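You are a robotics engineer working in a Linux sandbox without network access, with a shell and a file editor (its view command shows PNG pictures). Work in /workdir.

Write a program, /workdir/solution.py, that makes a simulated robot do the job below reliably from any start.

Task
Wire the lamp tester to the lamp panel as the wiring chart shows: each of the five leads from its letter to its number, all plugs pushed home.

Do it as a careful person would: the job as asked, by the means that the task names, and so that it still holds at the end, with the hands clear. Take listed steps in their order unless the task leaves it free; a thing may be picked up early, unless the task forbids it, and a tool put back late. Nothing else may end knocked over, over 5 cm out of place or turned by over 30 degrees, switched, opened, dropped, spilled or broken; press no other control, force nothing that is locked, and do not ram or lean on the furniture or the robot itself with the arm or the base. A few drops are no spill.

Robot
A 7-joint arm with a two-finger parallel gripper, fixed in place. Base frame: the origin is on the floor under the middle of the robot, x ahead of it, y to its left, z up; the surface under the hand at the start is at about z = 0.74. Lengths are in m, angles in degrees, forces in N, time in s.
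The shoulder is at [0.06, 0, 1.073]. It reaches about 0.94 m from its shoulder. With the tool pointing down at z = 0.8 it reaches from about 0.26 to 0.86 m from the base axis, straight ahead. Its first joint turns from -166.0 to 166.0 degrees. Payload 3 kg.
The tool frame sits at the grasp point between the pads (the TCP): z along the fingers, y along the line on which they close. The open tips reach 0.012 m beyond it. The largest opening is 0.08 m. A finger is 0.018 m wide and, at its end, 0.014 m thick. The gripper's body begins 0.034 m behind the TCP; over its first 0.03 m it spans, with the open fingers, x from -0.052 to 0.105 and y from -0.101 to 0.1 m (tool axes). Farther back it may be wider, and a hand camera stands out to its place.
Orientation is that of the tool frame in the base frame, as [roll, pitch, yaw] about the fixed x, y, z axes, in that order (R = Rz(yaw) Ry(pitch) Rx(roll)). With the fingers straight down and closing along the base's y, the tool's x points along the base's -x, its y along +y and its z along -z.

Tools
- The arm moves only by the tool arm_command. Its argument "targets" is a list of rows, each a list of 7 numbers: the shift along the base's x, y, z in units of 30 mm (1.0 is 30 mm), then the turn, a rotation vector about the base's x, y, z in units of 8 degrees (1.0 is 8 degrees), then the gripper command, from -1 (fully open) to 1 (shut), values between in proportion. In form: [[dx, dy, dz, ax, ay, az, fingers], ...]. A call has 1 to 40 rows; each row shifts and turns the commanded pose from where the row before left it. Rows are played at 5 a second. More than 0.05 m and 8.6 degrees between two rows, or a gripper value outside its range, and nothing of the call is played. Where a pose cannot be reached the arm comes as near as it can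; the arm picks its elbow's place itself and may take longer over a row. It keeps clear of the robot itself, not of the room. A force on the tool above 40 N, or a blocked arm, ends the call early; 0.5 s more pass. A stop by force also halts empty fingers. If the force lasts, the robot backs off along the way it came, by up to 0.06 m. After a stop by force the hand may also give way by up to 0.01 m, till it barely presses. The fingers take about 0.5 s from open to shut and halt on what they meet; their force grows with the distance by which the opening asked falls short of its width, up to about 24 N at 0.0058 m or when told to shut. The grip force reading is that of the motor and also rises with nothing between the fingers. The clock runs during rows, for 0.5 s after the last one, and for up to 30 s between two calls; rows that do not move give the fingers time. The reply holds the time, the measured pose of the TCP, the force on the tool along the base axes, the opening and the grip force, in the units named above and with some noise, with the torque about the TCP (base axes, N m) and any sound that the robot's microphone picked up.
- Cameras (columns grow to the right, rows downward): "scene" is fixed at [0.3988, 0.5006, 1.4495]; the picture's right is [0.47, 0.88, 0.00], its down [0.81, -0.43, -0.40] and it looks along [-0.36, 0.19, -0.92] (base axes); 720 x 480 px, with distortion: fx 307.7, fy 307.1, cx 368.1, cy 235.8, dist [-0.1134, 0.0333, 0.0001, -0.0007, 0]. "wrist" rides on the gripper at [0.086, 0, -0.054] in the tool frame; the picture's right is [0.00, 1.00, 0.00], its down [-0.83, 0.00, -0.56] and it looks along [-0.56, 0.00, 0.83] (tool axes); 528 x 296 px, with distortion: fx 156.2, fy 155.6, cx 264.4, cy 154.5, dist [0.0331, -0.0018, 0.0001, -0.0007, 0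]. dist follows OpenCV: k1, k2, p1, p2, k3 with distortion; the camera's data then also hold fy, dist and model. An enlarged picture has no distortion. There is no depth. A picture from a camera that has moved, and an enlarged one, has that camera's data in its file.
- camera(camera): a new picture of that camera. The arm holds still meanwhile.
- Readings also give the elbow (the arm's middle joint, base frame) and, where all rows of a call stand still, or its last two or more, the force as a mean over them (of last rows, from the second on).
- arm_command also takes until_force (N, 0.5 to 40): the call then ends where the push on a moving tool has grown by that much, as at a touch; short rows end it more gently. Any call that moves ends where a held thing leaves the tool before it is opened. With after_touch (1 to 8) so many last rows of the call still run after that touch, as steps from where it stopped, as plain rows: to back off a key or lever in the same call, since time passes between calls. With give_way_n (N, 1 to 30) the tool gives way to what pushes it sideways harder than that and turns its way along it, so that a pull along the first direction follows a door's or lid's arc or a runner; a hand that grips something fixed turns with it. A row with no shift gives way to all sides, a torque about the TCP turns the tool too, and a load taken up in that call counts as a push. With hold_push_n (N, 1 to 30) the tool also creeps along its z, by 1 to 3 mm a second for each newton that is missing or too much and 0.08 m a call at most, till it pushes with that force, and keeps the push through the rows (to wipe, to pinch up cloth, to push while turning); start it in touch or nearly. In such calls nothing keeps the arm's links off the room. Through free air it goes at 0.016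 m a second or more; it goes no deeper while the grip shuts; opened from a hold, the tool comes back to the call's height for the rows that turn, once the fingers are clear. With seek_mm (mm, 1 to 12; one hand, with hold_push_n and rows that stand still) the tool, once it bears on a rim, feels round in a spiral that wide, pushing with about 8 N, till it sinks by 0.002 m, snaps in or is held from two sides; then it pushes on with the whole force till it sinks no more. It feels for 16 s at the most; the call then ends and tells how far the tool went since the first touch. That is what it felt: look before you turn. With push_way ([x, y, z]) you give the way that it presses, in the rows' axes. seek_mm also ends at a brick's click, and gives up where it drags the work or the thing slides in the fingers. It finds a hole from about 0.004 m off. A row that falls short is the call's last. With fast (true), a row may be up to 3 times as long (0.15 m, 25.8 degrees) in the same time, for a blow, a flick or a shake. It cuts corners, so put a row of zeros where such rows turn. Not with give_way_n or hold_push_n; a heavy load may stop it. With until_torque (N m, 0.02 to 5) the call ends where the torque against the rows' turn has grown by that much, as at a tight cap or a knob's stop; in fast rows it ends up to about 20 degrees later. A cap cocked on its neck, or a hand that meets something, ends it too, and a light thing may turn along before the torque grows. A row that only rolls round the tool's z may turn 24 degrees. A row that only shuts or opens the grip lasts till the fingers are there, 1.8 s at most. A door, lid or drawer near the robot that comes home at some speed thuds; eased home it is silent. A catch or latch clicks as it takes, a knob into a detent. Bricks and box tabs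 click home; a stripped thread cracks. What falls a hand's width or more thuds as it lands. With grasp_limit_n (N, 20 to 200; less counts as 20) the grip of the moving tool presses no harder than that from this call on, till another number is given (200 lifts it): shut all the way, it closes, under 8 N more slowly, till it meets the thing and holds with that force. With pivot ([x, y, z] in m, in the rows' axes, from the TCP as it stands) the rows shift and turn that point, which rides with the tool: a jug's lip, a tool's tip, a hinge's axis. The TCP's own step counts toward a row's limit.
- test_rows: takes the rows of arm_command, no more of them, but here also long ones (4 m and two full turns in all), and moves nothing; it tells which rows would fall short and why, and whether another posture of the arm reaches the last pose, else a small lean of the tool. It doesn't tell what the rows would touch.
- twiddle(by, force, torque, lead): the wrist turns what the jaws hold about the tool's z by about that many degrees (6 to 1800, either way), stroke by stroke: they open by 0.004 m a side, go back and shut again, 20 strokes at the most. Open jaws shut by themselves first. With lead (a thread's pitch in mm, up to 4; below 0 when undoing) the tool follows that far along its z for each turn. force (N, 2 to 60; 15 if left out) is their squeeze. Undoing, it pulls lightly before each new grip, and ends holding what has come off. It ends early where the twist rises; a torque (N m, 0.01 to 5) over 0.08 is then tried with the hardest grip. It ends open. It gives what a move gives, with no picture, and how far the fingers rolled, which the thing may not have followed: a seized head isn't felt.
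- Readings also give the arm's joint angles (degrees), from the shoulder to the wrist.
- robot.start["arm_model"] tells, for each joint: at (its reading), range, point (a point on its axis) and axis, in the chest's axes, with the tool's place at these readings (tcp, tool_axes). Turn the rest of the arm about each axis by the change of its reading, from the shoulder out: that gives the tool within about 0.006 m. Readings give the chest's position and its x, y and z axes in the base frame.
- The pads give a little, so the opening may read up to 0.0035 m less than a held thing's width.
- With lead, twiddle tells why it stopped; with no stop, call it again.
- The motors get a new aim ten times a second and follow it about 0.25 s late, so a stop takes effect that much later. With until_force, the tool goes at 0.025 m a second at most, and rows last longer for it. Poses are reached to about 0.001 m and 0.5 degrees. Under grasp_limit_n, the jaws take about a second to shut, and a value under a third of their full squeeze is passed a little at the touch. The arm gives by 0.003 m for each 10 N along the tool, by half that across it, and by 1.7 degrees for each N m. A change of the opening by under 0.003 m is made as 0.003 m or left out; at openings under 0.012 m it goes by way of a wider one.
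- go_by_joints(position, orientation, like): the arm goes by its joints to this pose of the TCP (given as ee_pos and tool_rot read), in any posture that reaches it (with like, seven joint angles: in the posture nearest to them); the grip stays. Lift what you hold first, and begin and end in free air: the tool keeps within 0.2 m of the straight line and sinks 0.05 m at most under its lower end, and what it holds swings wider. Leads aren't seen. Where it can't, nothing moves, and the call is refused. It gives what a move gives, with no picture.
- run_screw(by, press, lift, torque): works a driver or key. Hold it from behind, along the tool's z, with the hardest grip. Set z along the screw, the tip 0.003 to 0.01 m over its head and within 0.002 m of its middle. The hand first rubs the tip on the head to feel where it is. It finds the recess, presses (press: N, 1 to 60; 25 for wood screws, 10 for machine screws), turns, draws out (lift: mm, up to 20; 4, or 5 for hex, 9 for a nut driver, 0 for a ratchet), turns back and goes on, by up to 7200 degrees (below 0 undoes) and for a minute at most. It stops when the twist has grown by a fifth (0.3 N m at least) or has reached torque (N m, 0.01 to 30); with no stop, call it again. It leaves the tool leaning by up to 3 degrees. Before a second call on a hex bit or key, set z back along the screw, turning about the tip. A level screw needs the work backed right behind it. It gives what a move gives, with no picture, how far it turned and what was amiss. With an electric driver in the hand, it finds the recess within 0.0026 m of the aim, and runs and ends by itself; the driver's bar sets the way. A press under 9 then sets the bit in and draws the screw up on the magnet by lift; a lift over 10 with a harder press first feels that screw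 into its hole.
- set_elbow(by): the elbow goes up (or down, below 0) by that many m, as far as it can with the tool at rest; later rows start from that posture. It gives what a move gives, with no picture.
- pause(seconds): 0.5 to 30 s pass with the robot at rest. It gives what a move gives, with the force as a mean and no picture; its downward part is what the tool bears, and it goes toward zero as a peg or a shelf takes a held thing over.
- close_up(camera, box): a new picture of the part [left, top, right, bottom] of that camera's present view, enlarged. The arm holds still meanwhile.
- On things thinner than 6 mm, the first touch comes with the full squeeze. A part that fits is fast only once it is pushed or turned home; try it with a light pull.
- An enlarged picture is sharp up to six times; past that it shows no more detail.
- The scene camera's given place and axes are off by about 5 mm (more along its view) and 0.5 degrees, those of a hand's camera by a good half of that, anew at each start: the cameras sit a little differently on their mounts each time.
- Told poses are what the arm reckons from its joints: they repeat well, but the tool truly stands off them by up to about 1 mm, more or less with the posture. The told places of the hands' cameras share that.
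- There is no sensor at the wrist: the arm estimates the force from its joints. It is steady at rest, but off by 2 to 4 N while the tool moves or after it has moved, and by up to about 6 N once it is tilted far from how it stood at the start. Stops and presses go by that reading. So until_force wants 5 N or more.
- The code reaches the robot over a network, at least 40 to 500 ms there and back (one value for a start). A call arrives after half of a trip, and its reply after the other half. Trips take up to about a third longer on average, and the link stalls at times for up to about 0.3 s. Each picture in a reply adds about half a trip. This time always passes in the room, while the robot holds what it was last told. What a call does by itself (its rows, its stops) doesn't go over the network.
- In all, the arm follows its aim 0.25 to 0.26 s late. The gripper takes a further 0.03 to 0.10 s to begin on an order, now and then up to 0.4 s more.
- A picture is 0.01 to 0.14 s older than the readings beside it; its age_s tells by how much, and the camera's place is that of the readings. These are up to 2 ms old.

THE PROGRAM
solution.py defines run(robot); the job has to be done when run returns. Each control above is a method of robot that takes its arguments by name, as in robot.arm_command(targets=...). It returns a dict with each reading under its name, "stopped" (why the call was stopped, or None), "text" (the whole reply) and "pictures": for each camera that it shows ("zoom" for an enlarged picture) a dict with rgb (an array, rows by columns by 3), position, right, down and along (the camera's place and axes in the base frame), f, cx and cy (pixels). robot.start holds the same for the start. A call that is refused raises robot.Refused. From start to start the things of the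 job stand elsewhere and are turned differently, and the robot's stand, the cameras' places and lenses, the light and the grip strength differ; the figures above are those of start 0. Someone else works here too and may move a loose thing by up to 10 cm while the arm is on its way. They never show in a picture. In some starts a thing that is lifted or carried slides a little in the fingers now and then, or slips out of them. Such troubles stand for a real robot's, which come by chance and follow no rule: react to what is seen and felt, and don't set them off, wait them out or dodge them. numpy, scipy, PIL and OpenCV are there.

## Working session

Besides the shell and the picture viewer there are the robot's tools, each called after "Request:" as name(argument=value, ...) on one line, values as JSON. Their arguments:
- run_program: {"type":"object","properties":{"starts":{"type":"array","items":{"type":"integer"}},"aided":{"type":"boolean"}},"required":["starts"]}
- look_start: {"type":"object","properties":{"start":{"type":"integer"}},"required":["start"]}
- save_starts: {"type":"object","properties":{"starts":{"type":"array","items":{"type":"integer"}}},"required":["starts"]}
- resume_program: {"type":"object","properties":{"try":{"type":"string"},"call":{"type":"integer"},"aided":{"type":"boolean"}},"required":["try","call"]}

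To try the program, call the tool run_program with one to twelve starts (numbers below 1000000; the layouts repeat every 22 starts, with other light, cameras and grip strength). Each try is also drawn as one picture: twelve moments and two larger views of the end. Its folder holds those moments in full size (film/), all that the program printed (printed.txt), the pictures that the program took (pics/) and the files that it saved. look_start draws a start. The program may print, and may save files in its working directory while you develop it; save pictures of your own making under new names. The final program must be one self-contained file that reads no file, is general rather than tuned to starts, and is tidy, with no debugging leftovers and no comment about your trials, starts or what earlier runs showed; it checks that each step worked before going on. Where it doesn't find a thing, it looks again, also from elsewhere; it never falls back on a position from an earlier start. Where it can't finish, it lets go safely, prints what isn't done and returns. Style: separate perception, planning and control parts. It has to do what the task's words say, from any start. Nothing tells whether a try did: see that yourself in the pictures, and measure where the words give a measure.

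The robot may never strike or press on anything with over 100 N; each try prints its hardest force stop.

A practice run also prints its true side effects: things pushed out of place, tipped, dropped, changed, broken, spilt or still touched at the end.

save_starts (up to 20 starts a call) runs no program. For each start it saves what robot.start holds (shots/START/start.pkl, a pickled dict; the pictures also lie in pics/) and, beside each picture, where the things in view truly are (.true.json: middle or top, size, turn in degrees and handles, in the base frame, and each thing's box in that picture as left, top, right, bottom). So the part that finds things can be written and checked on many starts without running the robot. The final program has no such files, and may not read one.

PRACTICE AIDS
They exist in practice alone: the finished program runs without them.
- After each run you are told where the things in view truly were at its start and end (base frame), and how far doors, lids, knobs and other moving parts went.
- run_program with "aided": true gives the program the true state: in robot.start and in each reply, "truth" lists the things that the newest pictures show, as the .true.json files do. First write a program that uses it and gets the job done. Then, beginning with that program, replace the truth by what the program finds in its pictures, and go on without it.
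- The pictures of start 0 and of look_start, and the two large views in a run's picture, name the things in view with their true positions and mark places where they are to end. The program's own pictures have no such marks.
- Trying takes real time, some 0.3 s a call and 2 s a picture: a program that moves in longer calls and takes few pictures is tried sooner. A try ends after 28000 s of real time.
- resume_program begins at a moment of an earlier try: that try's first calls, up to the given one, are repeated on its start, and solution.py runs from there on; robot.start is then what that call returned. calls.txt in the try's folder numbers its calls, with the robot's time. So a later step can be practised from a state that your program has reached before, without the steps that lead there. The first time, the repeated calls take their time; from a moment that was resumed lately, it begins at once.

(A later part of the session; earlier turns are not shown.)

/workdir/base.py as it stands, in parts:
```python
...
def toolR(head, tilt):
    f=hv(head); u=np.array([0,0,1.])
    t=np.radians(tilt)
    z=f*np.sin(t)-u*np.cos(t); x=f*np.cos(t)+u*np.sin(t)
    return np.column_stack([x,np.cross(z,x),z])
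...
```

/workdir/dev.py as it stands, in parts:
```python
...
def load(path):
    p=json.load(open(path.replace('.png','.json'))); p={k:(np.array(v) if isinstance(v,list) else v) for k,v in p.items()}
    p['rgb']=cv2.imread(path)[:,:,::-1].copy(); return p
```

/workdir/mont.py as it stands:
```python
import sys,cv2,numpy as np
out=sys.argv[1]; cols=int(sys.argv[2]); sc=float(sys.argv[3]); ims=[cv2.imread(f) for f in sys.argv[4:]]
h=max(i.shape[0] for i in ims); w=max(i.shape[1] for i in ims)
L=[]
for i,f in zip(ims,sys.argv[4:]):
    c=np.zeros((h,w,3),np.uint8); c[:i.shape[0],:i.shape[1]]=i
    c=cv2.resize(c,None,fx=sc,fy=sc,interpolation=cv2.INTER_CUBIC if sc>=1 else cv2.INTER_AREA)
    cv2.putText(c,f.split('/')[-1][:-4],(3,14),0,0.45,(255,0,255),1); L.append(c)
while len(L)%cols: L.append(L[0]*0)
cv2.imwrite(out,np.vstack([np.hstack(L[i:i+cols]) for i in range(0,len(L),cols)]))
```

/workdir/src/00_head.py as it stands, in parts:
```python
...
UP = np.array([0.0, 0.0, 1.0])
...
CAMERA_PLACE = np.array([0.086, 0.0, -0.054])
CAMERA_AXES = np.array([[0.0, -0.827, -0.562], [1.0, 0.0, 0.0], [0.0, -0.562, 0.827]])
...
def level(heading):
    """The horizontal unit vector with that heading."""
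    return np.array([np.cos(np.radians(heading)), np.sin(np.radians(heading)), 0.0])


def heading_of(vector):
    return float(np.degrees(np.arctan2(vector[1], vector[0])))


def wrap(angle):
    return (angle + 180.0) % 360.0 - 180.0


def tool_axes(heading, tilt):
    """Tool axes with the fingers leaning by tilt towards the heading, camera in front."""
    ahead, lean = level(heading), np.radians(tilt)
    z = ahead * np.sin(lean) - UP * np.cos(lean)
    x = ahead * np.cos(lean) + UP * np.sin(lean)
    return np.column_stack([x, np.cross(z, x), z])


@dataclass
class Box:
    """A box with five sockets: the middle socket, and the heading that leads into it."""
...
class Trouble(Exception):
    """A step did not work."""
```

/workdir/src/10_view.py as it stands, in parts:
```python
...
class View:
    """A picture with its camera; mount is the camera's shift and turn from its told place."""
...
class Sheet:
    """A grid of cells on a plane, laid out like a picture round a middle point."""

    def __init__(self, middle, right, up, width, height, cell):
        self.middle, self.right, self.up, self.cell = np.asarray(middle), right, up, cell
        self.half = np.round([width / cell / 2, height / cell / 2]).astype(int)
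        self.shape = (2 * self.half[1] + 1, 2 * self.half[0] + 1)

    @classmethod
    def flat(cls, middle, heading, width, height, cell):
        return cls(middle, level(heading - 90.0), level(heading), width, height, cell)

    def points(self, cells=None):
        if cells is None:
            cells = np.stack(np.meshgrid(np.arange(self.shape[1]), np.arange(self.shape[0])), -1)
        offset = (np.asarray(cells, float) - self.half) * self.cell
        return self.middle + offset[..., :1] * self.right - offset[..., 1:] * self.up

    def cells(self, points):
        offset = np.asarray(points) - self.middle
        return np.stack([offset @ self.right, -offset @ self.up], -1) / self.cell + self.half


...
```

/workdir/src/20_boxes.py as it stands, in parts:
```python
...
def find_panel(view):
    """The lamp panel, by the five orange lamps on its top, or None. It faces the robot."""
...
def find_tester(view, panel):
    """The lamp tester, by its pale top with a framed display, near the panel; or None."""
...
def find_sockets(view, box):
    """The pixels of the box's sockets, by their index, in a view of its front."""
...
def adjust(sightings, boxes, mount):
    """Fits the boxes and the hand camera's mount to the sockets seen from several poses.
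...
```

Request:
run_program(starts=[0], aided=true)

```text
start 0: the program ran to its end; ended at 176 s after 117 calls; force stops 0; side effects: wt blue lead a is still touched; picture: runs/008_start0/film.png
truly, at the start (base frame, m): green lead middle [0.232, 0.332, 0.743]; green plug middle [0.131, 0.408, 0.746], turned -135.0 degrees; green plug middle [0.163, 0.438, 0.746], turned -144.0 degrees; white lead middle [0.312, 0.333, 0.743]; white plug middle [0.229, 0.43, 0.746], turned -149.0 degrees; white plug middle [0.277, 0.455, 0.746], turned -151.0 degrees; red lead middle [0.298, 0.432, 0.743]; red plug middle [0.222, 0.534, 0.746], turned -153.0 degrees; red plug middle [0.261, 0.554, 0.746], turned -154.0 degrees; blue lead middle [0.442, 0.532, 0.743]; blue plug middle [0.332, 0.594, 0.746], turned -130.0 degrees; blue plug middle [0.36, 0.628, 0.746], turned -130.0 degrees; yellow lead middle [0.53, 0.599, 0.743]; yellow plug middle [0.429, 0.655, 0.746], turned -109.0 degrees; yellow plug middle [0.443, 0.696, 0.746], turned -109.0 degrees; wiring chart middle [0.065, 0.788, 0.873], turned 50.0 degrees
truly, at the end (base frame, m): green lead middle [0.232, 0.332, 0.743]; green plug middle [0.131, 0.408, 0.746], turned -135.0 degrees; green plug middle [0.163, 0.438, 0.746], turned -144.0 degrees; white lead middle [0.312, 0.333, 0.743]; white plug middle [0.229, 0.43, 0.746], turned -149.0 degrees; white plug middle [0.277, 0.455, 0.746], turned -151.0 degrees; red lead middle [0.298, 0.432, 0.743]; red plug middle [0.222, 0.534, 0.746], turned -153.0 degrees; red plug middle [0.261, 0.554, 0.746], turned -154.0 degrees; blue lead middle [0.393, 0.502, 0.75]; blue plug middle [0.306, 0.588, 0.783], turned -135.0 degrees;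 blue plug middle [0.36, 0.629, 0.746], turned -144.0 degrees; yellow lead middle [0.53, 0.599, 0.743]; yellow plug middle [0.429, 0.655, 0.746], turned -109.0 degrees; yellow plug middle [0.443, 0.696, 0.746], turned -109.0 degrees; large thumb nut middle [0.509, 0.757, 0.747], turned -135.0 degrees
, -134.0, 91), ([0.36, 0.629, 0.746], -128.0, 90)]
   hold [9.4 0.3 0.1] [-2.8 -3.9  1.2]
   pull 9.4 3.4 False;   pull 7.4 7.5 False;   pull -2.2 0.6 : pop;   pull -5.7 -0.1 False;
CASE 0 1.5 0 0 tip [ 9.6 -0.2  0.6] F [-3.   0.5 -1.5] : snap
stopped in row 29: the  stopped in row 29: the force on the tool 0.0112 
    [([0.277, 0.617, 0.78], -135.0, 90), ([0.36, 0.629, 0.746], -133.0, 90)]
   hold [ 9.5 -0.1  0.5] [-4.   2.  -3.9]
   pull 9.4 3.4 False;   pull 7.4 6.8 False;   pull -1.6 -1.5 : pop;   pull -6.1 0.1 False;
CASE 2.5 0 0 0 tip [0.5 2.7 1. ] F [-0.9  0.8 -1.6] False stopped in row 21: the force on the tool 0.0113 
    [([0.285, 0.613, 0.78], -134.0, 90), ([0.36, 0.629, 0.746], -138.0, 90)]
   hold [0.6 2.5 0.7] [ 0.2  0.4 -1.3]
   pull -3.6 1.7 False;
CASE 0 -2.5 0 0 tip [ 0.5  1.  -2.6] F [-2.7  0.3  1. ] False stopped in row 22: the force on the tool 0.0113 
    [([0.284, 0.611, 0.777], -134.0, 90), ([0.36, 0.629, 0.746], -138.0, 90)]
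   hold [ 0.6  0.3 -2.4] [-1.4  0.1 -0.1]
   pull -3.1 0.2 False;
CASE 0 0 6 0 tip [ 5.1 -0.1 -0.1] F [ 0.2  0.2 -0.4] False stopped in row 25: the force on the tool 0.0113 
    [([0.28, 0.614, 0.777], -134.0, 97), ([0.36, 0.629, 0.746], -139.0, 90)]
   hold [ 5.  -0.1 -0.3] [ 1.1  0.2 -0.1]
   pull 0.9 1.3 False;   pull -3.2 1.5 False;
CASE 0 0 12 0 tip [ 3.2 -0.  -0.8] F [-2.8  1.7 -2.9] False stopped in row 25: the force on the tool 0.0113 
    [([0.282, 0.613, 0.774], -134.0, 105), ([0.36, 0.629, 0.746], -140.0, 90)]
   hold [ 3.2 -0.  -1. ] [-3.5  2.1 -4.2]
   pull 0.5 0.4 False;   pull -3.2 1.1 False;
CASE 0 0 0 8 tip [ 4.8 -0.3 -0.6] F [-3.3 -1.3  1.7] False stopped in row 26: the force on the tool 0.0113 
    [([0.283, 0.616, 0.779], -126.0, 92), ([0.36, 0.629, 0.746], -140.0, 90)]
   hold [ 4.8 -0.3 -0.6] [-1.7 -0.1 -1.6]
   pull 1.6 -1.1 False;   pull -2.3 -0.3 False;   pull -5.8 -0.1 False;
CASE -3.5 0 0 0 tip [11.4 -0.3  0.3] F [-0.8  0.8  1.5] : snap
stopped in row 34: the  stopped in row 34: the force on the tool 0.0112 
    [([0.277, 0.617, 0.78], -135.0, 90), ([0.36, 0.629, 0.746], -140.0, 90)]
   hold [11.4 -0.3  0.3] [-1.8  1.3  0.9]
   pull 11.4 6.0 False;   pull 7.7 8.8 False;   pull -0.3 1.1 : pop;   pull -3.9 1.3 False;
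CASE 0 3.5 0 0 tip [1.9 0.7 4.1] F [-2.7 -0.7  1.6] False stopped in row 23: the force on the tool 0.0113 
    [([0.284, 0.611, 0.784], -135.0, 90), ([0.36, 0.629, 0.746], -144.0, 90)]
   hold [ 2.  -0.5  4.1] [-0.8  0.4  0.2]
   pull -1.3 1.4 False;   pull -5.1 0.9 False;
```

```bash
cd /workdir; R=runs/008_start0; head -9 $R/printed.txt | cut -c1-400; F=($(ls $R/pics/*zoom.png)); python3 mont.py v/a.png 3 1 ${F[@]}
```

```text
CASE 0 0 0 0 tip [9.4 0.3 0.5] F [-1.9 -0.5  0.4] : snap
stopped in row 29: the  stopped in row 29: the force on the tool 0.0113 
    [([0.277, 0.617, 0.78], -134.0, 90), ([0.36, 0.629, 0.746], -127.0, 90)]
   hold [9.2 0.2 0.3] [-0.9  0.2 -0.2]
   pull 9.1 5.5 False;   pull 6.0 8.2 False;   pull -2.0 0.6 : pop;   pull -6.4 1.8 False;
CASE 1.5 0 0 0 tip [9.4 0.4 0.1] F [-4.  -4.5  2.1] : snap
stopped in row 29: the  stopped in row 29: the force on the tool 0.0113 ['stopped', 'text', 'clock', 'ee_pos', 'tool_rot', 'ft_force', 'ft_torque', 'width', 'grasp_force', 'joint angles', 'elbow', "joints allow a turn about the tool's z of", 'chest position', 'chest axes', 'heard', 'stopped in row 29', 'truth', 'pictures']
    [([0.277, 0.617, 0.78], -134.0, 91), ([0.36, 0.629, 0.746], -128.0, 90)]
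   hold [9.4 0.3 0.1] [-2.8 -3.9  1.2]
```

View /workdir/v/a.png

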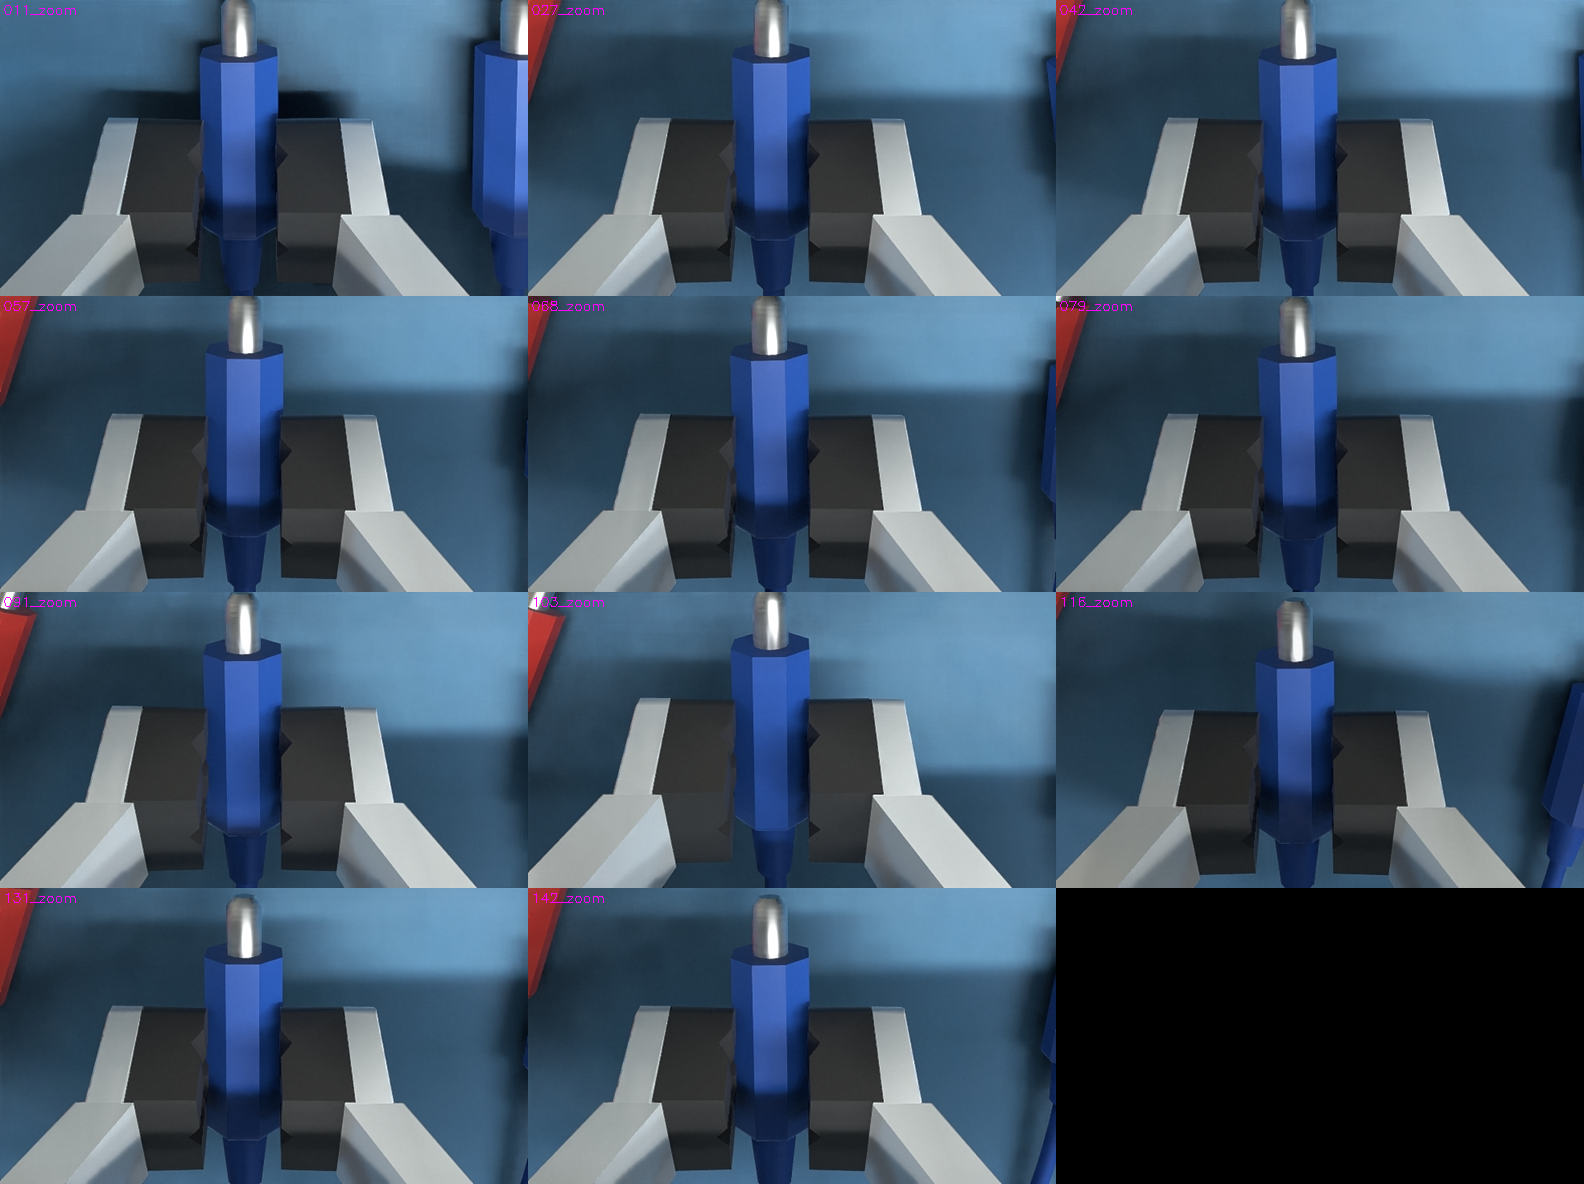

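```bash
cd /workdir; python3 - <<'EOF'
import re
s=open('src/00_head.py').read()
a=s.index('def tool_axes'); b=s.index('@dataclass\nclass Box')
s=s[:a]+'''@dataclass(frozen=True)
class Pose:
    """A pose of the TCP, the camera towards the heading.

    The fingers point down, tipped forward by tilt; the wrist then leans to the left by lean.
    The heading is not wrapped, so that it also tells which way round the wrist is turned.
    """
    position: np.ndarray
    heading: float
    tilt: float = 0.0
    lean: float = 0.0

    @property
    def axes(self):
        angles = [self.heading, 180.0 - self.lean, self.tilt]
        return Rotation.from_euler("ZXY", angles, degrees=True).as_matrix()

    @classmethod
    def from_axes(cls, position, axes, near_heading):
        ahead = np.cross(UP, axes[:, 1])
        heading = near_heading + wrap(heading_of(ahead) - near_heading)
        return cls(np.asarray(position, float), heading)

    def shifted(self, shift):
        return replace(self, position=self.position + shift)

    def towards(self, other, share):
        return Pose(*(mine + share * (theirs - mine) for mine, theirs in (
            (self.position, other.position), (self.heading, other.heading),
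            (self.tilt, other.tilt), (self.lean, other.lean))))

    def placing(self, local, point):
        """The same orientation, with that point of the tool at this point of the room."""
        return replace(self, position=point - self.axes @ local)


'''+s[b:]
a=s.index('    @classmethod\n    def from_axes'); b=s.index('    def shifted')
s=s[:a]+s[b:]
open('src/00_head.py','w').write(s)
EOF
cat > src/60_arm.py <<'EOF'

# ======================================================================================
# Control
# ======================================================================================

class Arm:
    """Moves the tool through poses, works the fingers and takes pictures."""

    def __init__(self, robot):
        self.robot = robot
        self.reply = robot.start
        self.opening = float(robot.start["width"])
        self.mount = np.zeros(6)
        self.heard = []
        self.lens = robot.start["pictures"]["wrist"]
        azimuth = heading_of(self.position)
        heading = azimuth + (heading_of(self.axes[:, 0]) - azimuth - 40.0) % 360.0 + 40.0
        self.pose = Pose(self.position, heading)
        self.aim = (self.position, self.pose.axes)

    @property
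    def position(self):
        return np.array(self.reply["ee_pos"], float)

    @property
    def axes(self):
        return Rotation.from_euler("xyz", self.reply["tool_rot"], degrees=True).as_matrix()

    @property
    def width(self):
        return float(self.reply["width"])

    @property
    def force(self):
        return np.array(self.reply["ft_force"], float)

    def row(self, shift=(0.0, 0.0, 0.0), turn=(0.0, 0.0, 0.0)):
        grip = float(np.clip(1.0 - self.opening / 0.04, -1.0, 1.0))
        return [*map(float, np.divide(shift, 0.03)), *map(float, np.divide(turn, 8.0)), grip]

    def steps(self, poses, stride, turn):
        """The poses that the rows end in, on the way through the given ones."""
        steps, last = [], self.pose
        for pose in poses:
            angle = np.linalg.norm([pose.heading - last.heading, pose.tilt - last.tilt,
                                    pose.lean - last.lean])
            distance = np.linalg.norm(pose.position - last.position)
            count = int(max(1, np.ceil(distance / stride), np.ceil(angle / turn)))
            steps += [last.towards(pose, (n + 1) / count) for n in range(count)]
            last = pose
        return steps

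    def rows(self, steps):
        rows, (position, axes) = [], self.aim
        for step in steps:
            turn = Rotation.from_matrix(step.axes @ axes.T).as_rotvec(degrees=True)
            rows.append(self.row(step.position - position, turn))
            position, axes = step.position, step.axes
        return rows

    def send(self, rows, **options):
        self.reply = self.robot.arm_command(targets=rows, **options)
        if self.reply.get("heard"):
            self.heard.append(str(self.reply["heard"]))

    def in_reach(self, *poses):
        rows = self.rows(self.steps(poses, 0.06, 20.0))
        return len(rows) <= 40 and "every row is in reach" in self.robot.test_rows(targets=rows)["text"]

    def move(self, *poses, stride=0.03, turn=6.5, **options):
        """Goes through the poses; tells whether it got to the last without being stopped."""
        steps = self.steps(poses, stride, turn)
        for first in range(0, len(steps), 40):
            part = steps[first:first + 40]
            self.send(self.rows(part), **options)
            if self.reply["stopped"] or "out of reach" in self.reply["text"]:
                self.take_over(part)
                return False
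            self.pose, self.aim = part[-1], (part[-1].position, part[-1].axes)
        return True

    def take_over(self, steps):
        """Goes on from where the tool truly is, after a move that fell short."""
        def miss(step):
            return (np.linalg.norm(step.position - self.position)
                    + 0.1 * np.linalg.norm(step.axes - self.axes))
        self.pose = replace(min([self.pose, *steps], key=miss), position=self.position)
        self.aim = (self.position, self.axes)

    def go(self, *poses, **options):
        if not self.move(*poses, **options):
            raise Trouble(f"the arm fell short: {self.reply['stopped'] or 'out of reach'}")

    def settle(self):
        """Takes out what is left between the pose asked and the pose reached, in free air."""
        for _ in range(3):
            shift = self.pose.position - self.position
            turn = Rotation.from_matrix(self.pose.axes @ self.axes.T).as_rotvec(degrees=True)
            if np.linalg.norm(shift) < 0.0004 and np.linalg.norm(turn) < 0.5:
                break
            if np.linalg.norm(shift) > 0.01 or np.linalg.norm(turn) > 5.0:
                raise Trouble("the arm is held off its aim")
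            self.send([self.row(0.8 * shift, 0.8 * turn), self.row()])
            self.aim = (self.pose.position, self.pose.axes)

    def rest(self):
        self.send([self.row()])

    def grip(self, opening):
        if opening != self.opening:
            self.opening = opening
            self.send([self.row()])

    def look(self, points=None):
        """A view from the hand camera, enlarged as far as still shows all the points."""
        if points is None:
            return View(self.robot.camera(camera="wrist")["pictures"]["wrist"], self.mount)
        axes = self.axes @ CAMERA_AXES
        told = dict(self.lens, position=self.position + self.axes @ CAMERA_PLACE,
                    right=axes[:, 0], down=axes[:, 1], along=axes[:, 2])
        size = np.array(self.lens["rgb"].shape[1::-1])
        pixels = np.clip(View(told, self.mount).pixels(np.reshape(points, (-1, 3))), 0, size)
        low, high = pixels.min(0), pixels.max(0)
        half = size / 2 * np.clip(((high - low) / size).max(), 1 / 6, 1.0)
        middle = np.clip((low + high) / 2, half, size - half)
        box = [int(round(edge)) for edge in (*(middle - half), *(middle + half))]
        return View(self.robot.close_up(camera="wrist", box=box)["pictures"]["zoom"], self.mount)

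EOF
cat src/00_head.py src/10_view.py src/20_boxes.py src/60_arm.py > lib.py
python3 -c "
from lib import *
import base
print(np.abs(Pose(np.zeros(3),135,30).axes-base.toolR(135,30)).max(), Pose(np.zeros(3),90,0,10).axes[:,2])
"
cp lib.py solution.py; cat >> solution.py <<'EOF'
import pickle
def corners(middle, *halves):
    pts=np.array([middle])
    for h in halves: pts=np.vstack([pts+h,pts-h])
    return pts
def cam_pose(point,heading,tilt,lean=0.0):
    return Pose(point,heading,tilt,lean).placing(CAMERA_PLACE,point)
def run(robot):
    arm=Arm(robot); D={}
    c=[find_panel(View(robot.start['pictures'][k])) for k in ('wrist','scene')]
    panel=max(c,key=lambda x:x[1])[0]
    az=heading_of(arm.position)
    if panel is None:
        arm.go(Pose(0.5*level(55)+UP*1.08,55+90,20))
        v=arm.look(); panel,sc=find_panel(v); print('search',sc)
    H=panel.heading
    if arm.position[1]>0.42 and arm.position[0]<0.2: pass
    p=cam_pose(panel.centre-0.11*panel.right-0.12*panel.inward+UP*0.36,H,50)
    arm.go(replace(p,heading=arm.pose.heading,tilt=0.0,position=p.position*[1,1,0]+UP*max(p.position[2],arm.position[2])),p)
    v=arm.look(corners(panel.centre-0.11*panel.right+UP*0.05+0.04*panel.inward,0.36*panel.right,0.12*panel.inward)); D['boxes']=v.picture
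    panel,s1=find_panel(v); tester,s2=find_tester(v,panel); print(panel,s1,tester,s2)
    mid=(panel.centre+tester.centre)/2
    D['chart']=arm.look(corners(mid+0.23*panel.inward+UP*0.09,0.25*panel.right,0.13*UP+0.07*panel.inward)).picture
    boxes=[tester,panel]; S=[]
    for n,views in ((0,[(0.0,0.16,0.12,0,62,0),(0.05,0.11,0.15,25,40,0),(0.0,0.085,0.12,0,30,0)]),(1,[(-0.02,0.085,0.12,0,30,0),(-0.07,0.12,0.15,-15,40,15),(-0.03,0.16,0.12,0,62,0)])):
        for s,d,z,h,t,l in views:
            b=boxes[n]
            ok=arm.move(cam_pose(b.centre+s*b.right-d*b.inward+z*UP,b.heading+h,t,l)); arm.rest()
            v=arm.look(corners(b.centre+UP*0.012,0.105*b.right,0.035*UP)); px=find_sockets(v,b); print(n,ok,len(px),arm.reply['joint angles'])
            S.append((v.picture,n,px))
    D['S']=S
    arm.mount,boxes,rms=adjust([s for s in S if s[2]],boxes,arm.mount); tester,panel=boxes; print(np.round(arm.mount,4),boxes,rms)
    D['mount']=arm.mount; D['boxes2']=[(b.centre,b.heading) for b in boxes]
    mid=(panel.centre+tester.centre)/2; mid[2]=0.74
    arm.grip(0.02)
    arm.go(cam_pose(mid+0.02*panel.right-0.15*panel.inward+UP*0.30,panel.heading,20)); arm.rest()
    D['survey']=[arm.look(corners(mid+0.02*panel.right-0.15*panel.inward,0.29*panel.right,0.16*panel.inward)).picture]
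    for s in (-0.12,0.16):
        D['survey'].append(arm.look(corners(mid+s*panel.right-0.11*panel.inward,0.16*panel.right,0.11*panel.inward)).picture)
    r=robot.camera(camera='wrist'); D['truth']=r['truth']
    pickle.dump(D,open('D.pkl','wb'))
EOF
```

```text
1.3877787807814457e-16 [ 1.73648178e-01 -1.38777878e-17 -9.84807753e-01]
```

Request:
run_program(starts=[1,7,8,9,16,6], aided=true)

```text
start 1: the program ran to its end; ended at 39 s after 28 calls; force stops 0; side effects: none; picture: runs/009_start1/film.png
truly, at the start (base frame, m): green lead middle [0.4, 0.357, 0.743]; green plug middle [0.286, 0.412, 0.746], turned -126.0 degrees; green plug middle [0.312, 0.447, 0.746], turned -126.0 degrees; white lead middle [0.464, 0.473, 0.743]; white plug middle [0.394, 0.578, 0.746], turned -157.0 degrees; white plug middle [0.435, 0.596, 0.746], turned -157.0 degrees; red lead middle [0.503, 0.35, 0.743]; red plug middle [0.416, 0.443, 0.746], turned -147.0 degrees; red plug middle [0.453, 0.467, 0.746], turned -147.0 degrees; blue lead middle [0.597, 0.447, 0.743]; blue plug middle [0.516, 0.544, 0.746], turned -150.0 degrees; blue plug middle [0.554, 0.566, 0.746], turned -150.0 degrees; yellow lead middle [0.61, 0.57, 0.743]; yellow plug middle [0.552, 0.683, 0.746], turned -163.0 degrees; yellow plug middle [0.594, 0.696, 0.746], turned -163.0 degrees
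truly, at the end (base frame, m): green lead middle [0.4, 0.357, 0.743]; green plug middle [0.286, 0.412, 0.746], turned -126.0 degrees; green plug middle [0.312, 0.447, 0.746], turned -126.0 degrees; white lead middle [0.464, 0.473, 0.743]; white plug middle [0.394, 0.578, 0.746], turned -157.0 degrees; white plug middle [0.435, 0.596, 0.746], turned -157.0 degrees; red lead middle [0.503, 0.35, 0.743]; red plug middle [0.416, 0.443, 0.746], turned -147.0 degrees; red plug middle [0.453, 0.467, 0.746], turned -147.0 degrees; blue lead middle [0.597, 0.447, 0.743]; blue plug middle [0.516, 0.544, 0.746], turned -150.0 degrees; blue plug middle [0.554, 0.566, 0.746], turned -150.0 degrees; yellow lead middle [0.61, 0.57, 0.743]; yellow plug middle [0.552, 0.683, 0.746], turned -163.0 degrees; yellow plug middle [0.594, 0.696, 0.746], turned -163.0 degrees; brake washer middle [0.7, 0.707, 0.744], turned 45.0 degrees
Box(centre=array([0.45557716, 0.68442284, 0.78      ]), heading=135.0) 0.9388283491134644 Box(centre=array([0.2947918 , 0.52367107, 0.78      ]), heading=133.0) 0.7442161440849304
0 True 5 [27.9, 36.8, 6.7, 118.2, 66.8, 65.5, 28.2]
0 True 4 [40.1, 38.0, 1.9, 101.0, 37.7, 66.3, 40.5]
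0 True 0 [44.9, 25.9, 2.7, 126.6, 52.4, 37.5, 49.2]
1 True 4 [46.3, 56.2, -2.4, 72.0, 38.7, 58.3, 67.2]
1 True 5 [37.4, 41.6, 8.7, 98.8, 63.8, 33.5, 44.3]
1 True 5 [29.5, 66.6, 10.9, 63.7, 53.1, 74.6, 53.3]
[ 0.0012  0.0018 -0.0001  0.0005 -0.0001 -0.0017] [Box(centre=array([0.30172663, 0.5214297 , 0.77992615]), heading=np.float64(135.0865514559333)), Box(centre=array([0.46172134, 0.68120121, 0.77988294]), heading=np.float64(135.04839832853543))] 0.14543000473326484

start 7: the program ran to its end; ended at 30 s after 28 calls; force stops 0; side effects: none; picture: runs/009_start7/film.png
truly, at the start (base frame, m): green lead middle [0.288, 0.289, 0.743]; green plug middle [0.183, 0.36, 0.746], turned -134.0 degrees; green plug middle [0.214, 0.392, 0.746], turned -134.0 degrees; white lead middle [0.387, 0.286, 0.743]; white plug middle [0.286, 0.362, 0.746], turned -137.0 degrees; white plug middle [0.318, 0.392, 0.746], turned -137.0 degrees; red lead middle [0.352, 0.4, 0.744]; red plug middle [0.234, 0.439, 0.746], turned -116.0 degrees; red plug middle [0.253, 0.478, 0.746], turned -116.0 degrees; blue lead middle [0.498, 0.4, 0.743]; blue plug middle [0.409, 0.49, 0.746], turned -145.0 degrees; blue plug middle [0.445, 0.515, 0.746], turned -145.0 degrees; yellow lead middle [0.568, 0.599, 0.743]; yellow plug middle [0.467, 0.646, 0.746], turned -102.0 degrees; yellow plug middle [0.476, 0.689, 0.746], turned -102.0 degrees
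truly, at the end (base frame, m): green lead middle [0.288, 0.289, 0.743]; green plug middle [0.183, 0.36, 0.746], turned -134.0 degrees; green plug middle [0.214, 0.392, 0.746], turned -134.0 degrees; white lead middle [0.387, 0.286, 0.743]; white plug middle [0.286, 0.362, 0.746], turned -137.0 degrees; white plug middle [0.318, 0.392, 0.746], turned -137.0 degrees; red lead middle [0.352, 0.4, 0.744]; red plug middle [0.234, 0.439, 0.746], turned -116.0 degrees; red plug middle [0.253, 0.478, 0.746], turned -116.0 degrees; blue lead middle [0.498, 0.4, 0.743]; blue plug middle [0.409, 0.49, 0.746], turned -145.0 degrees; blue plug middle [0.445, 0.515, 0.746], turned -145.0 degrees; yellow lead middle [0.568, 0.599, 0.743]; yellow plug middle [0.467, 0.646, 0.746], turned -102.0 degrees; yellow plug middle [0.476, 0.689, 0.746], turned -102.0 degrees; brake washer middle [0.594, 0.672, 0.744], turned 45.0 degrees
Box(centre=array([0.35157716, 0.64442284, 0.78      ]), heading=135.0) 0.9310199022293091 Box(centre=array([0.18796338, 0.48367107, 0.78      ]), heading=133.0) 0.7779166102409363
0 True 5 [15.5, 28.8, 23.0, 138.3, 70.9, 54.7, 20.0]
0 True 4 [29.4, 25.8, 18.5, 125.2, 37.4, 52.5, 40.3]
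0 True 5 [32.2, 17.1, 23.9, 144.6, 60.7, 25.8, 45.0]
1 True 4 [39.0, 40.5, 12.4, 102.9, 34.8, 41.2, 66.0]
1 True 5 [21.5, 33.0, 31.2, 120.1, 70.2, 19.5, 34.0]
1 True 5 [18.3, 51.6, 25.7, 97.9, 50.7, 58.0, 44.3]
[ 0.0036  0.0002  0.0037  0.0037 -0.0002 -0.0001] [Box(centre=array([0.19469   , 0.48590604, 0.7798175 ]), heading=np.float64(135.16411488625315)), Box(centre=array([0.35419357, 0.64632422, 0.78006856]), heading=np.float64(135.17888770342262))] 0.29901506241260756

start 8: the program ran to its end; ended at 43 s after 28 calls; force stops 0; side effects: none; picture: runs/009_start8/film.png
truly, at the start (base frame, m): green lead middle [0.28, 0.397, 0.743]; green plug middle [0.155, 0.419, 0.746], turned -111.0 degrees; green plug middle [0.17, 0.46, 0.746], turned -108.0 degrees; white lead middle [0.301, 0.395, 0.745]; white plug middle [0.214, 0.485, 0.746], turned -142.0 degrees; white plug middle [0.249, 0.51, 0.746], turned -144.0 degrees; red lead middle [0.333, 0.334, 0.745]; red plug middle [0.238, 0.418, 0.746], turned -151.0 degrees; red plug middle [0.278, 0.448, 0.746], turned -139.0 degrees; blue lead middle [0.485, 0.537, 0.743]; blue plug middle [0.366, 0.58, 0.746], turned -119.0 degrees; blue plug middle [0.387, 0.618, 0.746], turned -119.0 degrees; yellow lead middle [0.499, 0.663, 0.742]; yellow plug middle [0.382, 0.691, 0.746], turned -115.0 degrees; yellow plug middle [0.4, 0.731, 0.746], turned -115.0 degrees
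truly, at the end (base frame, m): green lead middle [0.28, 0.397, 0.743]; green plug middle [0.155, 0.419, 0.746], turned -111.0 degrees; green plug middle [0.17, 0.46, 0.746], turned -108.0 degrees; white lead middle [0.301, 0.395, 0.745]; white plug middle [0.214, 0.485, 0.746], turned -142.0 degrees; white plug middle [0.249, 0.51, 0.746], turned -144.0 degrees; red lead middle [0.333, 0.334, 0.745]; red plug middle [0.238, 0.418, 0.746], turned -151.0 degrees; red plug middle [0.278, 0.448, 0.746], turned -139.0 degrees; blue lead middle [0.485, 0.537, 0.743]; blue plug middle [0.366, 0.58, 0.746], turned -119.0 degrees; blue plug middle [0.387, 0.618, 0.746], turned -119.0 degrees; yellow lead middle [0.499, 0.663, 0.742]; yellow plug middle [0.382, 0.691, 0.746], turned -115.0 degrees; yellow plug middle [0.4, 0.731, 0.746], turned -115.0 degrees; brake washer middle [0.523, 0.742, 0.744], turned 45.0 degrees
Box(centre=array([0.28757716, 0.72042284, 0.78      ]), heading=135.0) 0.8546154499053955 Box(centre=array([0.12396338, 0.5624995 , 0.78      ]), heading=133.0) 0.8117529153823853
0 True 5 [42.7, 28.0, 10.5, 135.9, 88.6, 55.8, 18.9]
0 True 5 [53.5, 27.4, 5.1, 120.5, 49.4, 52.2, 41.9]
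0 True 4 [59.3, 20.1, 10.3, 138.0, 71.2, 24.6, 48.8]
1 True 4 [59.4, 43.1, -0.6, 96.9, 46.9, 42.5, 67.9]
1 True 5 [49.8, 32.8, 12.6, 114.0, 85.8, 21.2, 33.8]
1 True 5 [39.8, 49.8, 11.7, 95.4, 68.5, 59.4, 41.6]
[-0.0044  0.0003  0.0022  0.0002 -0.0029 -0.0021] [Box(centre=array([0.12481367, 0.55668488, 0.77965862]), heading=np.float64(134.95438538812706)), Box(centre=array([0.28471672, 0.71655254, 0.77973941]), heading=np.float64(134.98170978594138))] 0.35451509478508464

start 9: the program ran to its end; ended at 30 s after 28 calls; force stops 0; side effects: none; picture: runs/009_start9/film.png
truly, at the start (base frame, m): green lead middle [0.269, 0.252, 0.743]; green plug middle [0.163, 0.322, 0.746], turned -133.0 degrees; green plug middle [0.193, 0.354, 0.746], turned -133.0 degrees; white lead middle [0.333, 0.371, 0.744]; white plug middle [0.214, 0.411, 0.746], turned -115.0 degrees; white plug middle [0.234, 0.451, 0.746], turned -121.0 degrees; red lead middle [0.409, 0.334, 0.744]; red plug middle [0.317, 0.418, 0.746], turned -151.0 degrees; red plug middle [0.353, 0.451, 0.746], turned -146.0 degrees; blue lead middle [0.365, 0.415, 0.743]; blue plug middle [0.279, 0.509, 0.746], turned -144.0 degrees; blue plug middle [0.317, 0.532, 0.746], turned -146.0 degrees; yellow lead middle [0.525, 0.392, 0.743]; yellow plug middle [0.468, 0.505, 0.746], turned -163.0 degrees; yellow plug middle [0.51, 0.518, 0.746], turned -163.0 degrees; wiring chart middle [0.029, 0.743, 0.873], turned 46.0 degrees
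truly, at the end (base frame, m): green lead middle [0.269, 0.252, 0.743]; green plug middle [0.163, 0.322, 0.746], turned -133.0 degrees; green plug middle [0.193, 0.354, 0.746], turned -133.0 degrees; white lead middle [0.333, 0.371, 0.744]; white plug middle [0.214, 0.411, 0.746], turned -115.0 degrees; white plug middle [0.234, 0.451, 0.746], turned -121.0 degrees; red lead middle [0.409, 0.334, 0.744]; red plug middle [0.317, 0.418, 0.746], turned -151.0 degrees; red plug middle [0.353, 0.451, 0.746], turned -146.0 degrees; blue lead middle [0.365, 0.415, 0.743]; blue plug middle [0.279, 0.509, 0.746], turned -144.0 degrees; blue plug middle [0.317, 0.532, 0.746], turned -146.0 degrees; yellow lead middle [0.525, 0.392, 0.743]; yellow plug middle [0.468, 0.505, 0.746], turned -163.0 degrees; yellow plug middle [0.51, 0.518, 0.746], turned -163.0 degrees; brake washer middle [0.558, 0.637, 0.744], turned 45.0 degrees
Box(centre=array([0.31957716, 0.61242284, 0.78      ]), heading=135.0) 0.8745625615119934 Box(centre=array([0.16213088, 0.45501014, 0.78      ]), heading=137.0) 0.8020820617675781
0 True 5 [38.5, 25.1, -0.3, 140.8, 74.6, 64.8, 15.4]
0 True 2 [49.4, 22.1, -1.4, 128.6, 44.8, 57.8, 31.8]
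0 True 0 [53.7, 13.2, 3.0, 148.0, 67.1, 31.7, 37.5]
1 True 4 [54.4, 34.1, -3.7, 112.1, 51.0, 43.0, 55.4]
1 True 5 [45.3, 24.0, 5.9, 127.2, 88.7, 29.9, 23.8]
1 True 5 [35.5, 42.5, 4.5, 107.2, 68.1, 66.6, 33.7]
[-0.0048 -0.0013 -0.0019 -0.0034 -0.0016  0.004 ] [Box(centre=array([0.15745123, 0.44855145, 0.77888948]), heading=np.float64(135.24771590734645)), Box(centre=array([0.31770766, 0.60787824, 0.77853639]), heading=np.float64(135.22164313261106))] 9.361498740721288

start 16: the program ran to its end; ended at 30 s after 30 calls; force stops 0; side effects: none; picture: runs/009_start16/film.png
truly, at the start (base frame, m): green lead middle [0.383, 0.34, 0.743]; green plug middle [0.284, 0.42, 0.746], turned -139.0 degrees; green plug middle [0.318, 0.449, 0.746], turned -138.0 degrees; white lead middle [0.386, 0.409, 0.743]; white plug middle [0.315, 0.514, 0.746], turned -156.0 degrees; white plug middle [0.355, 0.531, 0.746], turned -156.0 degrees; red lead middle [0.511, 0.518, 0.743]; red plug middle [0.396, 0.567, 0.746], turned -124.0 degrees; red plug middle [0.418, 0.606, 0.746], turned -121.0 degrees; blue lead middle [0.576, 0.485, 0.743]; blue plug middle [0.493, 0.58, 0.746], turned -146.0 degrees; blue plug middle [0.534, 0.606, 0.746], turned -148.0 degrees; yellow lead middle [0.558, 0.588, 0.744]; yellow plug middle [0.455, 0.659, 0.746], turned -137.0 degrees; yellow plug middle [0.484, 0.693, 0.746], turned -140.0 degrees
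truly, at the end (base frame, m): green lead middle [0.383, 0.34, 0.743]; green plug middle [0.284, 0.42, 0.746], turned -139.0 degrees; green plug middle [0.318, 0.449, 0.746], turned -138.0 degrees; white lead middle [0.386, 0.409, 0.743]; white plug middle [0.315, 0.514, 0.746], turned -156.0 degrees; white plug middle [0.355, 0.531, 0.746], turned -156.0 degrees; red lead middle [0.511, 0.518, 0.743]; red plug middle [0.396, 0.567, 0.746], turned -124.0 degrees; red plug middle [0.418, 0.606, 0.746], turned -121.0 degrees; blue lead middle [0.576, 0.485, 0.743]; blue plug middle [0.493, 0.58, 0.746], turned -146.0 degrees; blue plug middle [0.534, 0.606, 0.746], turned -148.0 degrees; yellow lead middle [0.558, 0.588, 0.744]; yellow plug middle [0.455, 0.659, 0.746], turned -137.0 degrees; yellow plug middle [0.484, 0.693, 0.746], turned -140.0 degrees; brake washer middle [0.665, 0.742, 0.744], turned 45.0 degrees
search 0.8700069189071655
Box(centre=array([0.42357716, 0.71242284, 0.78      ]), heading=135.0) 0.8670591711997986 Box(centre=array([0.26420602, 0.55308529, 0.78      ]), heading=133.0) 0.8022859692573547
0 True 5 [7.7, 41.7, 33.0, 120.9, 56.6, 50.3, 34.3]
0 True 5 [25.0, 40.4, 23.7, 102.7, 25.5, 58.7, 50.5]
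0 True 0 [27.5, 28.5, 25.2, 127.8, 40.1, 28.6, 60.5]
1 True 4 [38.0, 56.7, 14.6, 74.2, 22.8, 51.6, 76.7]
1 True 5 [22.3, 45.8, 31.2, 101.8, 45.2, 20.8, 54.8]
1 True 5 [20.5, 68.9, 30.8, 68.6, 36.6, 63.9, 59.2]
[ 0.0013 -0.002  -0.0025  0.0008  0.0066 -0.0001] [Box(centre=array([0.26683763, 0.55631004, 0.77908166]), heading=np.float64(135.03727864504611)), Box(centre=array([0.42633605, 0.71585151, 0.77913506]), heading=np.float64(135.08898695596537))] 0.2732563090122051

start 6: the program ran to its end; ended at 31 s after 28 calls; force stops 0; side effects: none; picture: runs/009_start6/film.png
truly, at the start (base frame, m): green lead middle [0.216, 0.296, 0.743]; green plug middle [0.121, 0.379, 0.746], turned -141.0 degrees; green plug middle [0.155, 0.407, 0.746], turned -141.0 degrees; white lead middle [0.232, 0.405, 0.743]; white plug middle [0.138, 0.491, 0.746], turned -143.0 degrees; white plug middle [0.173, 0.518, 0.746], turned -143.0 degrees; red lead middle [0.267, 0.464, 0.744]; red plug middle [0.172, 0.54, 0.746], turned 51.0 degrees; red plug middle [0.203, 0.574, 0.746], turned 33.0 degrees; blue lead middle [0.32, 0.518, 0.743]; blue plug middle [0.249, 0.623, 0.746], turned -150.0 degrees; blue plug middle [0.289, 0.641, 0.746], turned -156.0 degrees; yellow lead middle [0.407, 0.575, 0.743]; yellow plug middle [0.331, 0.677, 0.746], turned -153.0 degrees; yellow plug middle [0.371, 0.696, 0.746], turned -153.0 degrees
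truly, at the end (base frame, m): green lead middle [0.216, 0.296, 0.743]; green plug middle [0.121, 0.379, 0.746], turned -141.0 degrees; green plug middle [0.155, 0.407, 0.746], turned -141.0 degrees; white lead middle [0.232, 0.405, 0.743]; white plug middle [0.138, 0.491, 0.746], turned -143.0 degrees; white plug middle [0.173, 0.518, 0.746], turned -143.0 degrees; red lead middle [0.267, 0.464, 0.744]; red plug middle [0.172, 0.54, 0.746], turned 51.0 degrees; red plug middle [0.203, 0.574, 0.746], turned 33.0 degrees; blue lead middle [0.32, 0.518, 0.743]; blue plug middle [0.249, 0.623, 0.746], turned -150.0 degrees; blue plug middle [0.289, 0.641, 0.746], turned -156.0 degrees; yellow lead middle [0.407, 0.575, 0.743]; yellow plug middle [0.331, 0.677, 0.746], turned -153.0 degrees; yellow plug middle [0.371, 0.696, 0.746], turned -153.0 degrees; brake washer middle [0.488, 0.707, 0.744], turned 45.0 degrees
Box(centre=array([0.24357716, 0.68042284, 0.78      ]), heading=135.0) 0.9173239469528198 Box(centre=array([0.08137759, 0.52391371, 0.78      ]), heading=133.0) 0.7380120158195496
0 True 5 [51.8, 23.4, 2.9, 144.9, 95.0, 58.9, 13.2]
0 True 0 [60.7, 21.1, 0.1, 131.1, 56.2, 50.3, 37.0]
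0 True 0 [67.1, 15.1, 6.9, 145.7, 82.7, 23.9, 42.1]
1 True 4 [64.9, 35.7, -3.8, 110.2, 55.0, 38.4, 61.5]
1 True 5 [56.1, 26.1, 7.5, 124.1, 98.7, 23.1, 23.9]
1 True 5 [46.2, 41.9, 4.7, 108.6, 77.0, 60.8, 33.9]
[ 0.0015  0.0019  0.0018 -0.005   0.0019  0.    ] [Box(centre=array([0.08942448, 0.52064913, 0.77929175]), heading=np.float64(135.09858287908028)), Box(centre=array([0.24912475, 0.68015805, 0.77930978]), heading=np.float64(135.12843219434137))] 0.2435490228719446
```

```bash
cd /workdir; cat > t6.py <<'EOF'
from lib import *
import pickle
rows=[];rows2=[]
for i in (1,7,8,9,16,6):
    D=pickle.load(open(f'runs/009_start{i}/D.pkl','rb'))
    rows.append(np.hstack([D['chart']['rgb'],D['survey'][0]['rgb'],D['survey'][1]['rgb']]))
    if i in (9,6):
        L=[]
        for p,n,px in D['S']:
            im=p['rgb'].copy()
            for u in px.values(): cv2.circle(im,tuple(np.round(u).astype(int)),2,(255,0,0),-1)
            L.append(im)
        rows2+=[np.hstack(L[:3]),np.hstack(L[3:])]
cv2.imwrite('v/a.png',np.vstack(rows[:4])[:,:,::-1]);cv2.imwrite('v/b.png',np.vstack(rows2[:3]+rows[4:5])[:,:,::-1])
EOF
python3 t6.py
```

```text
(no output)
```

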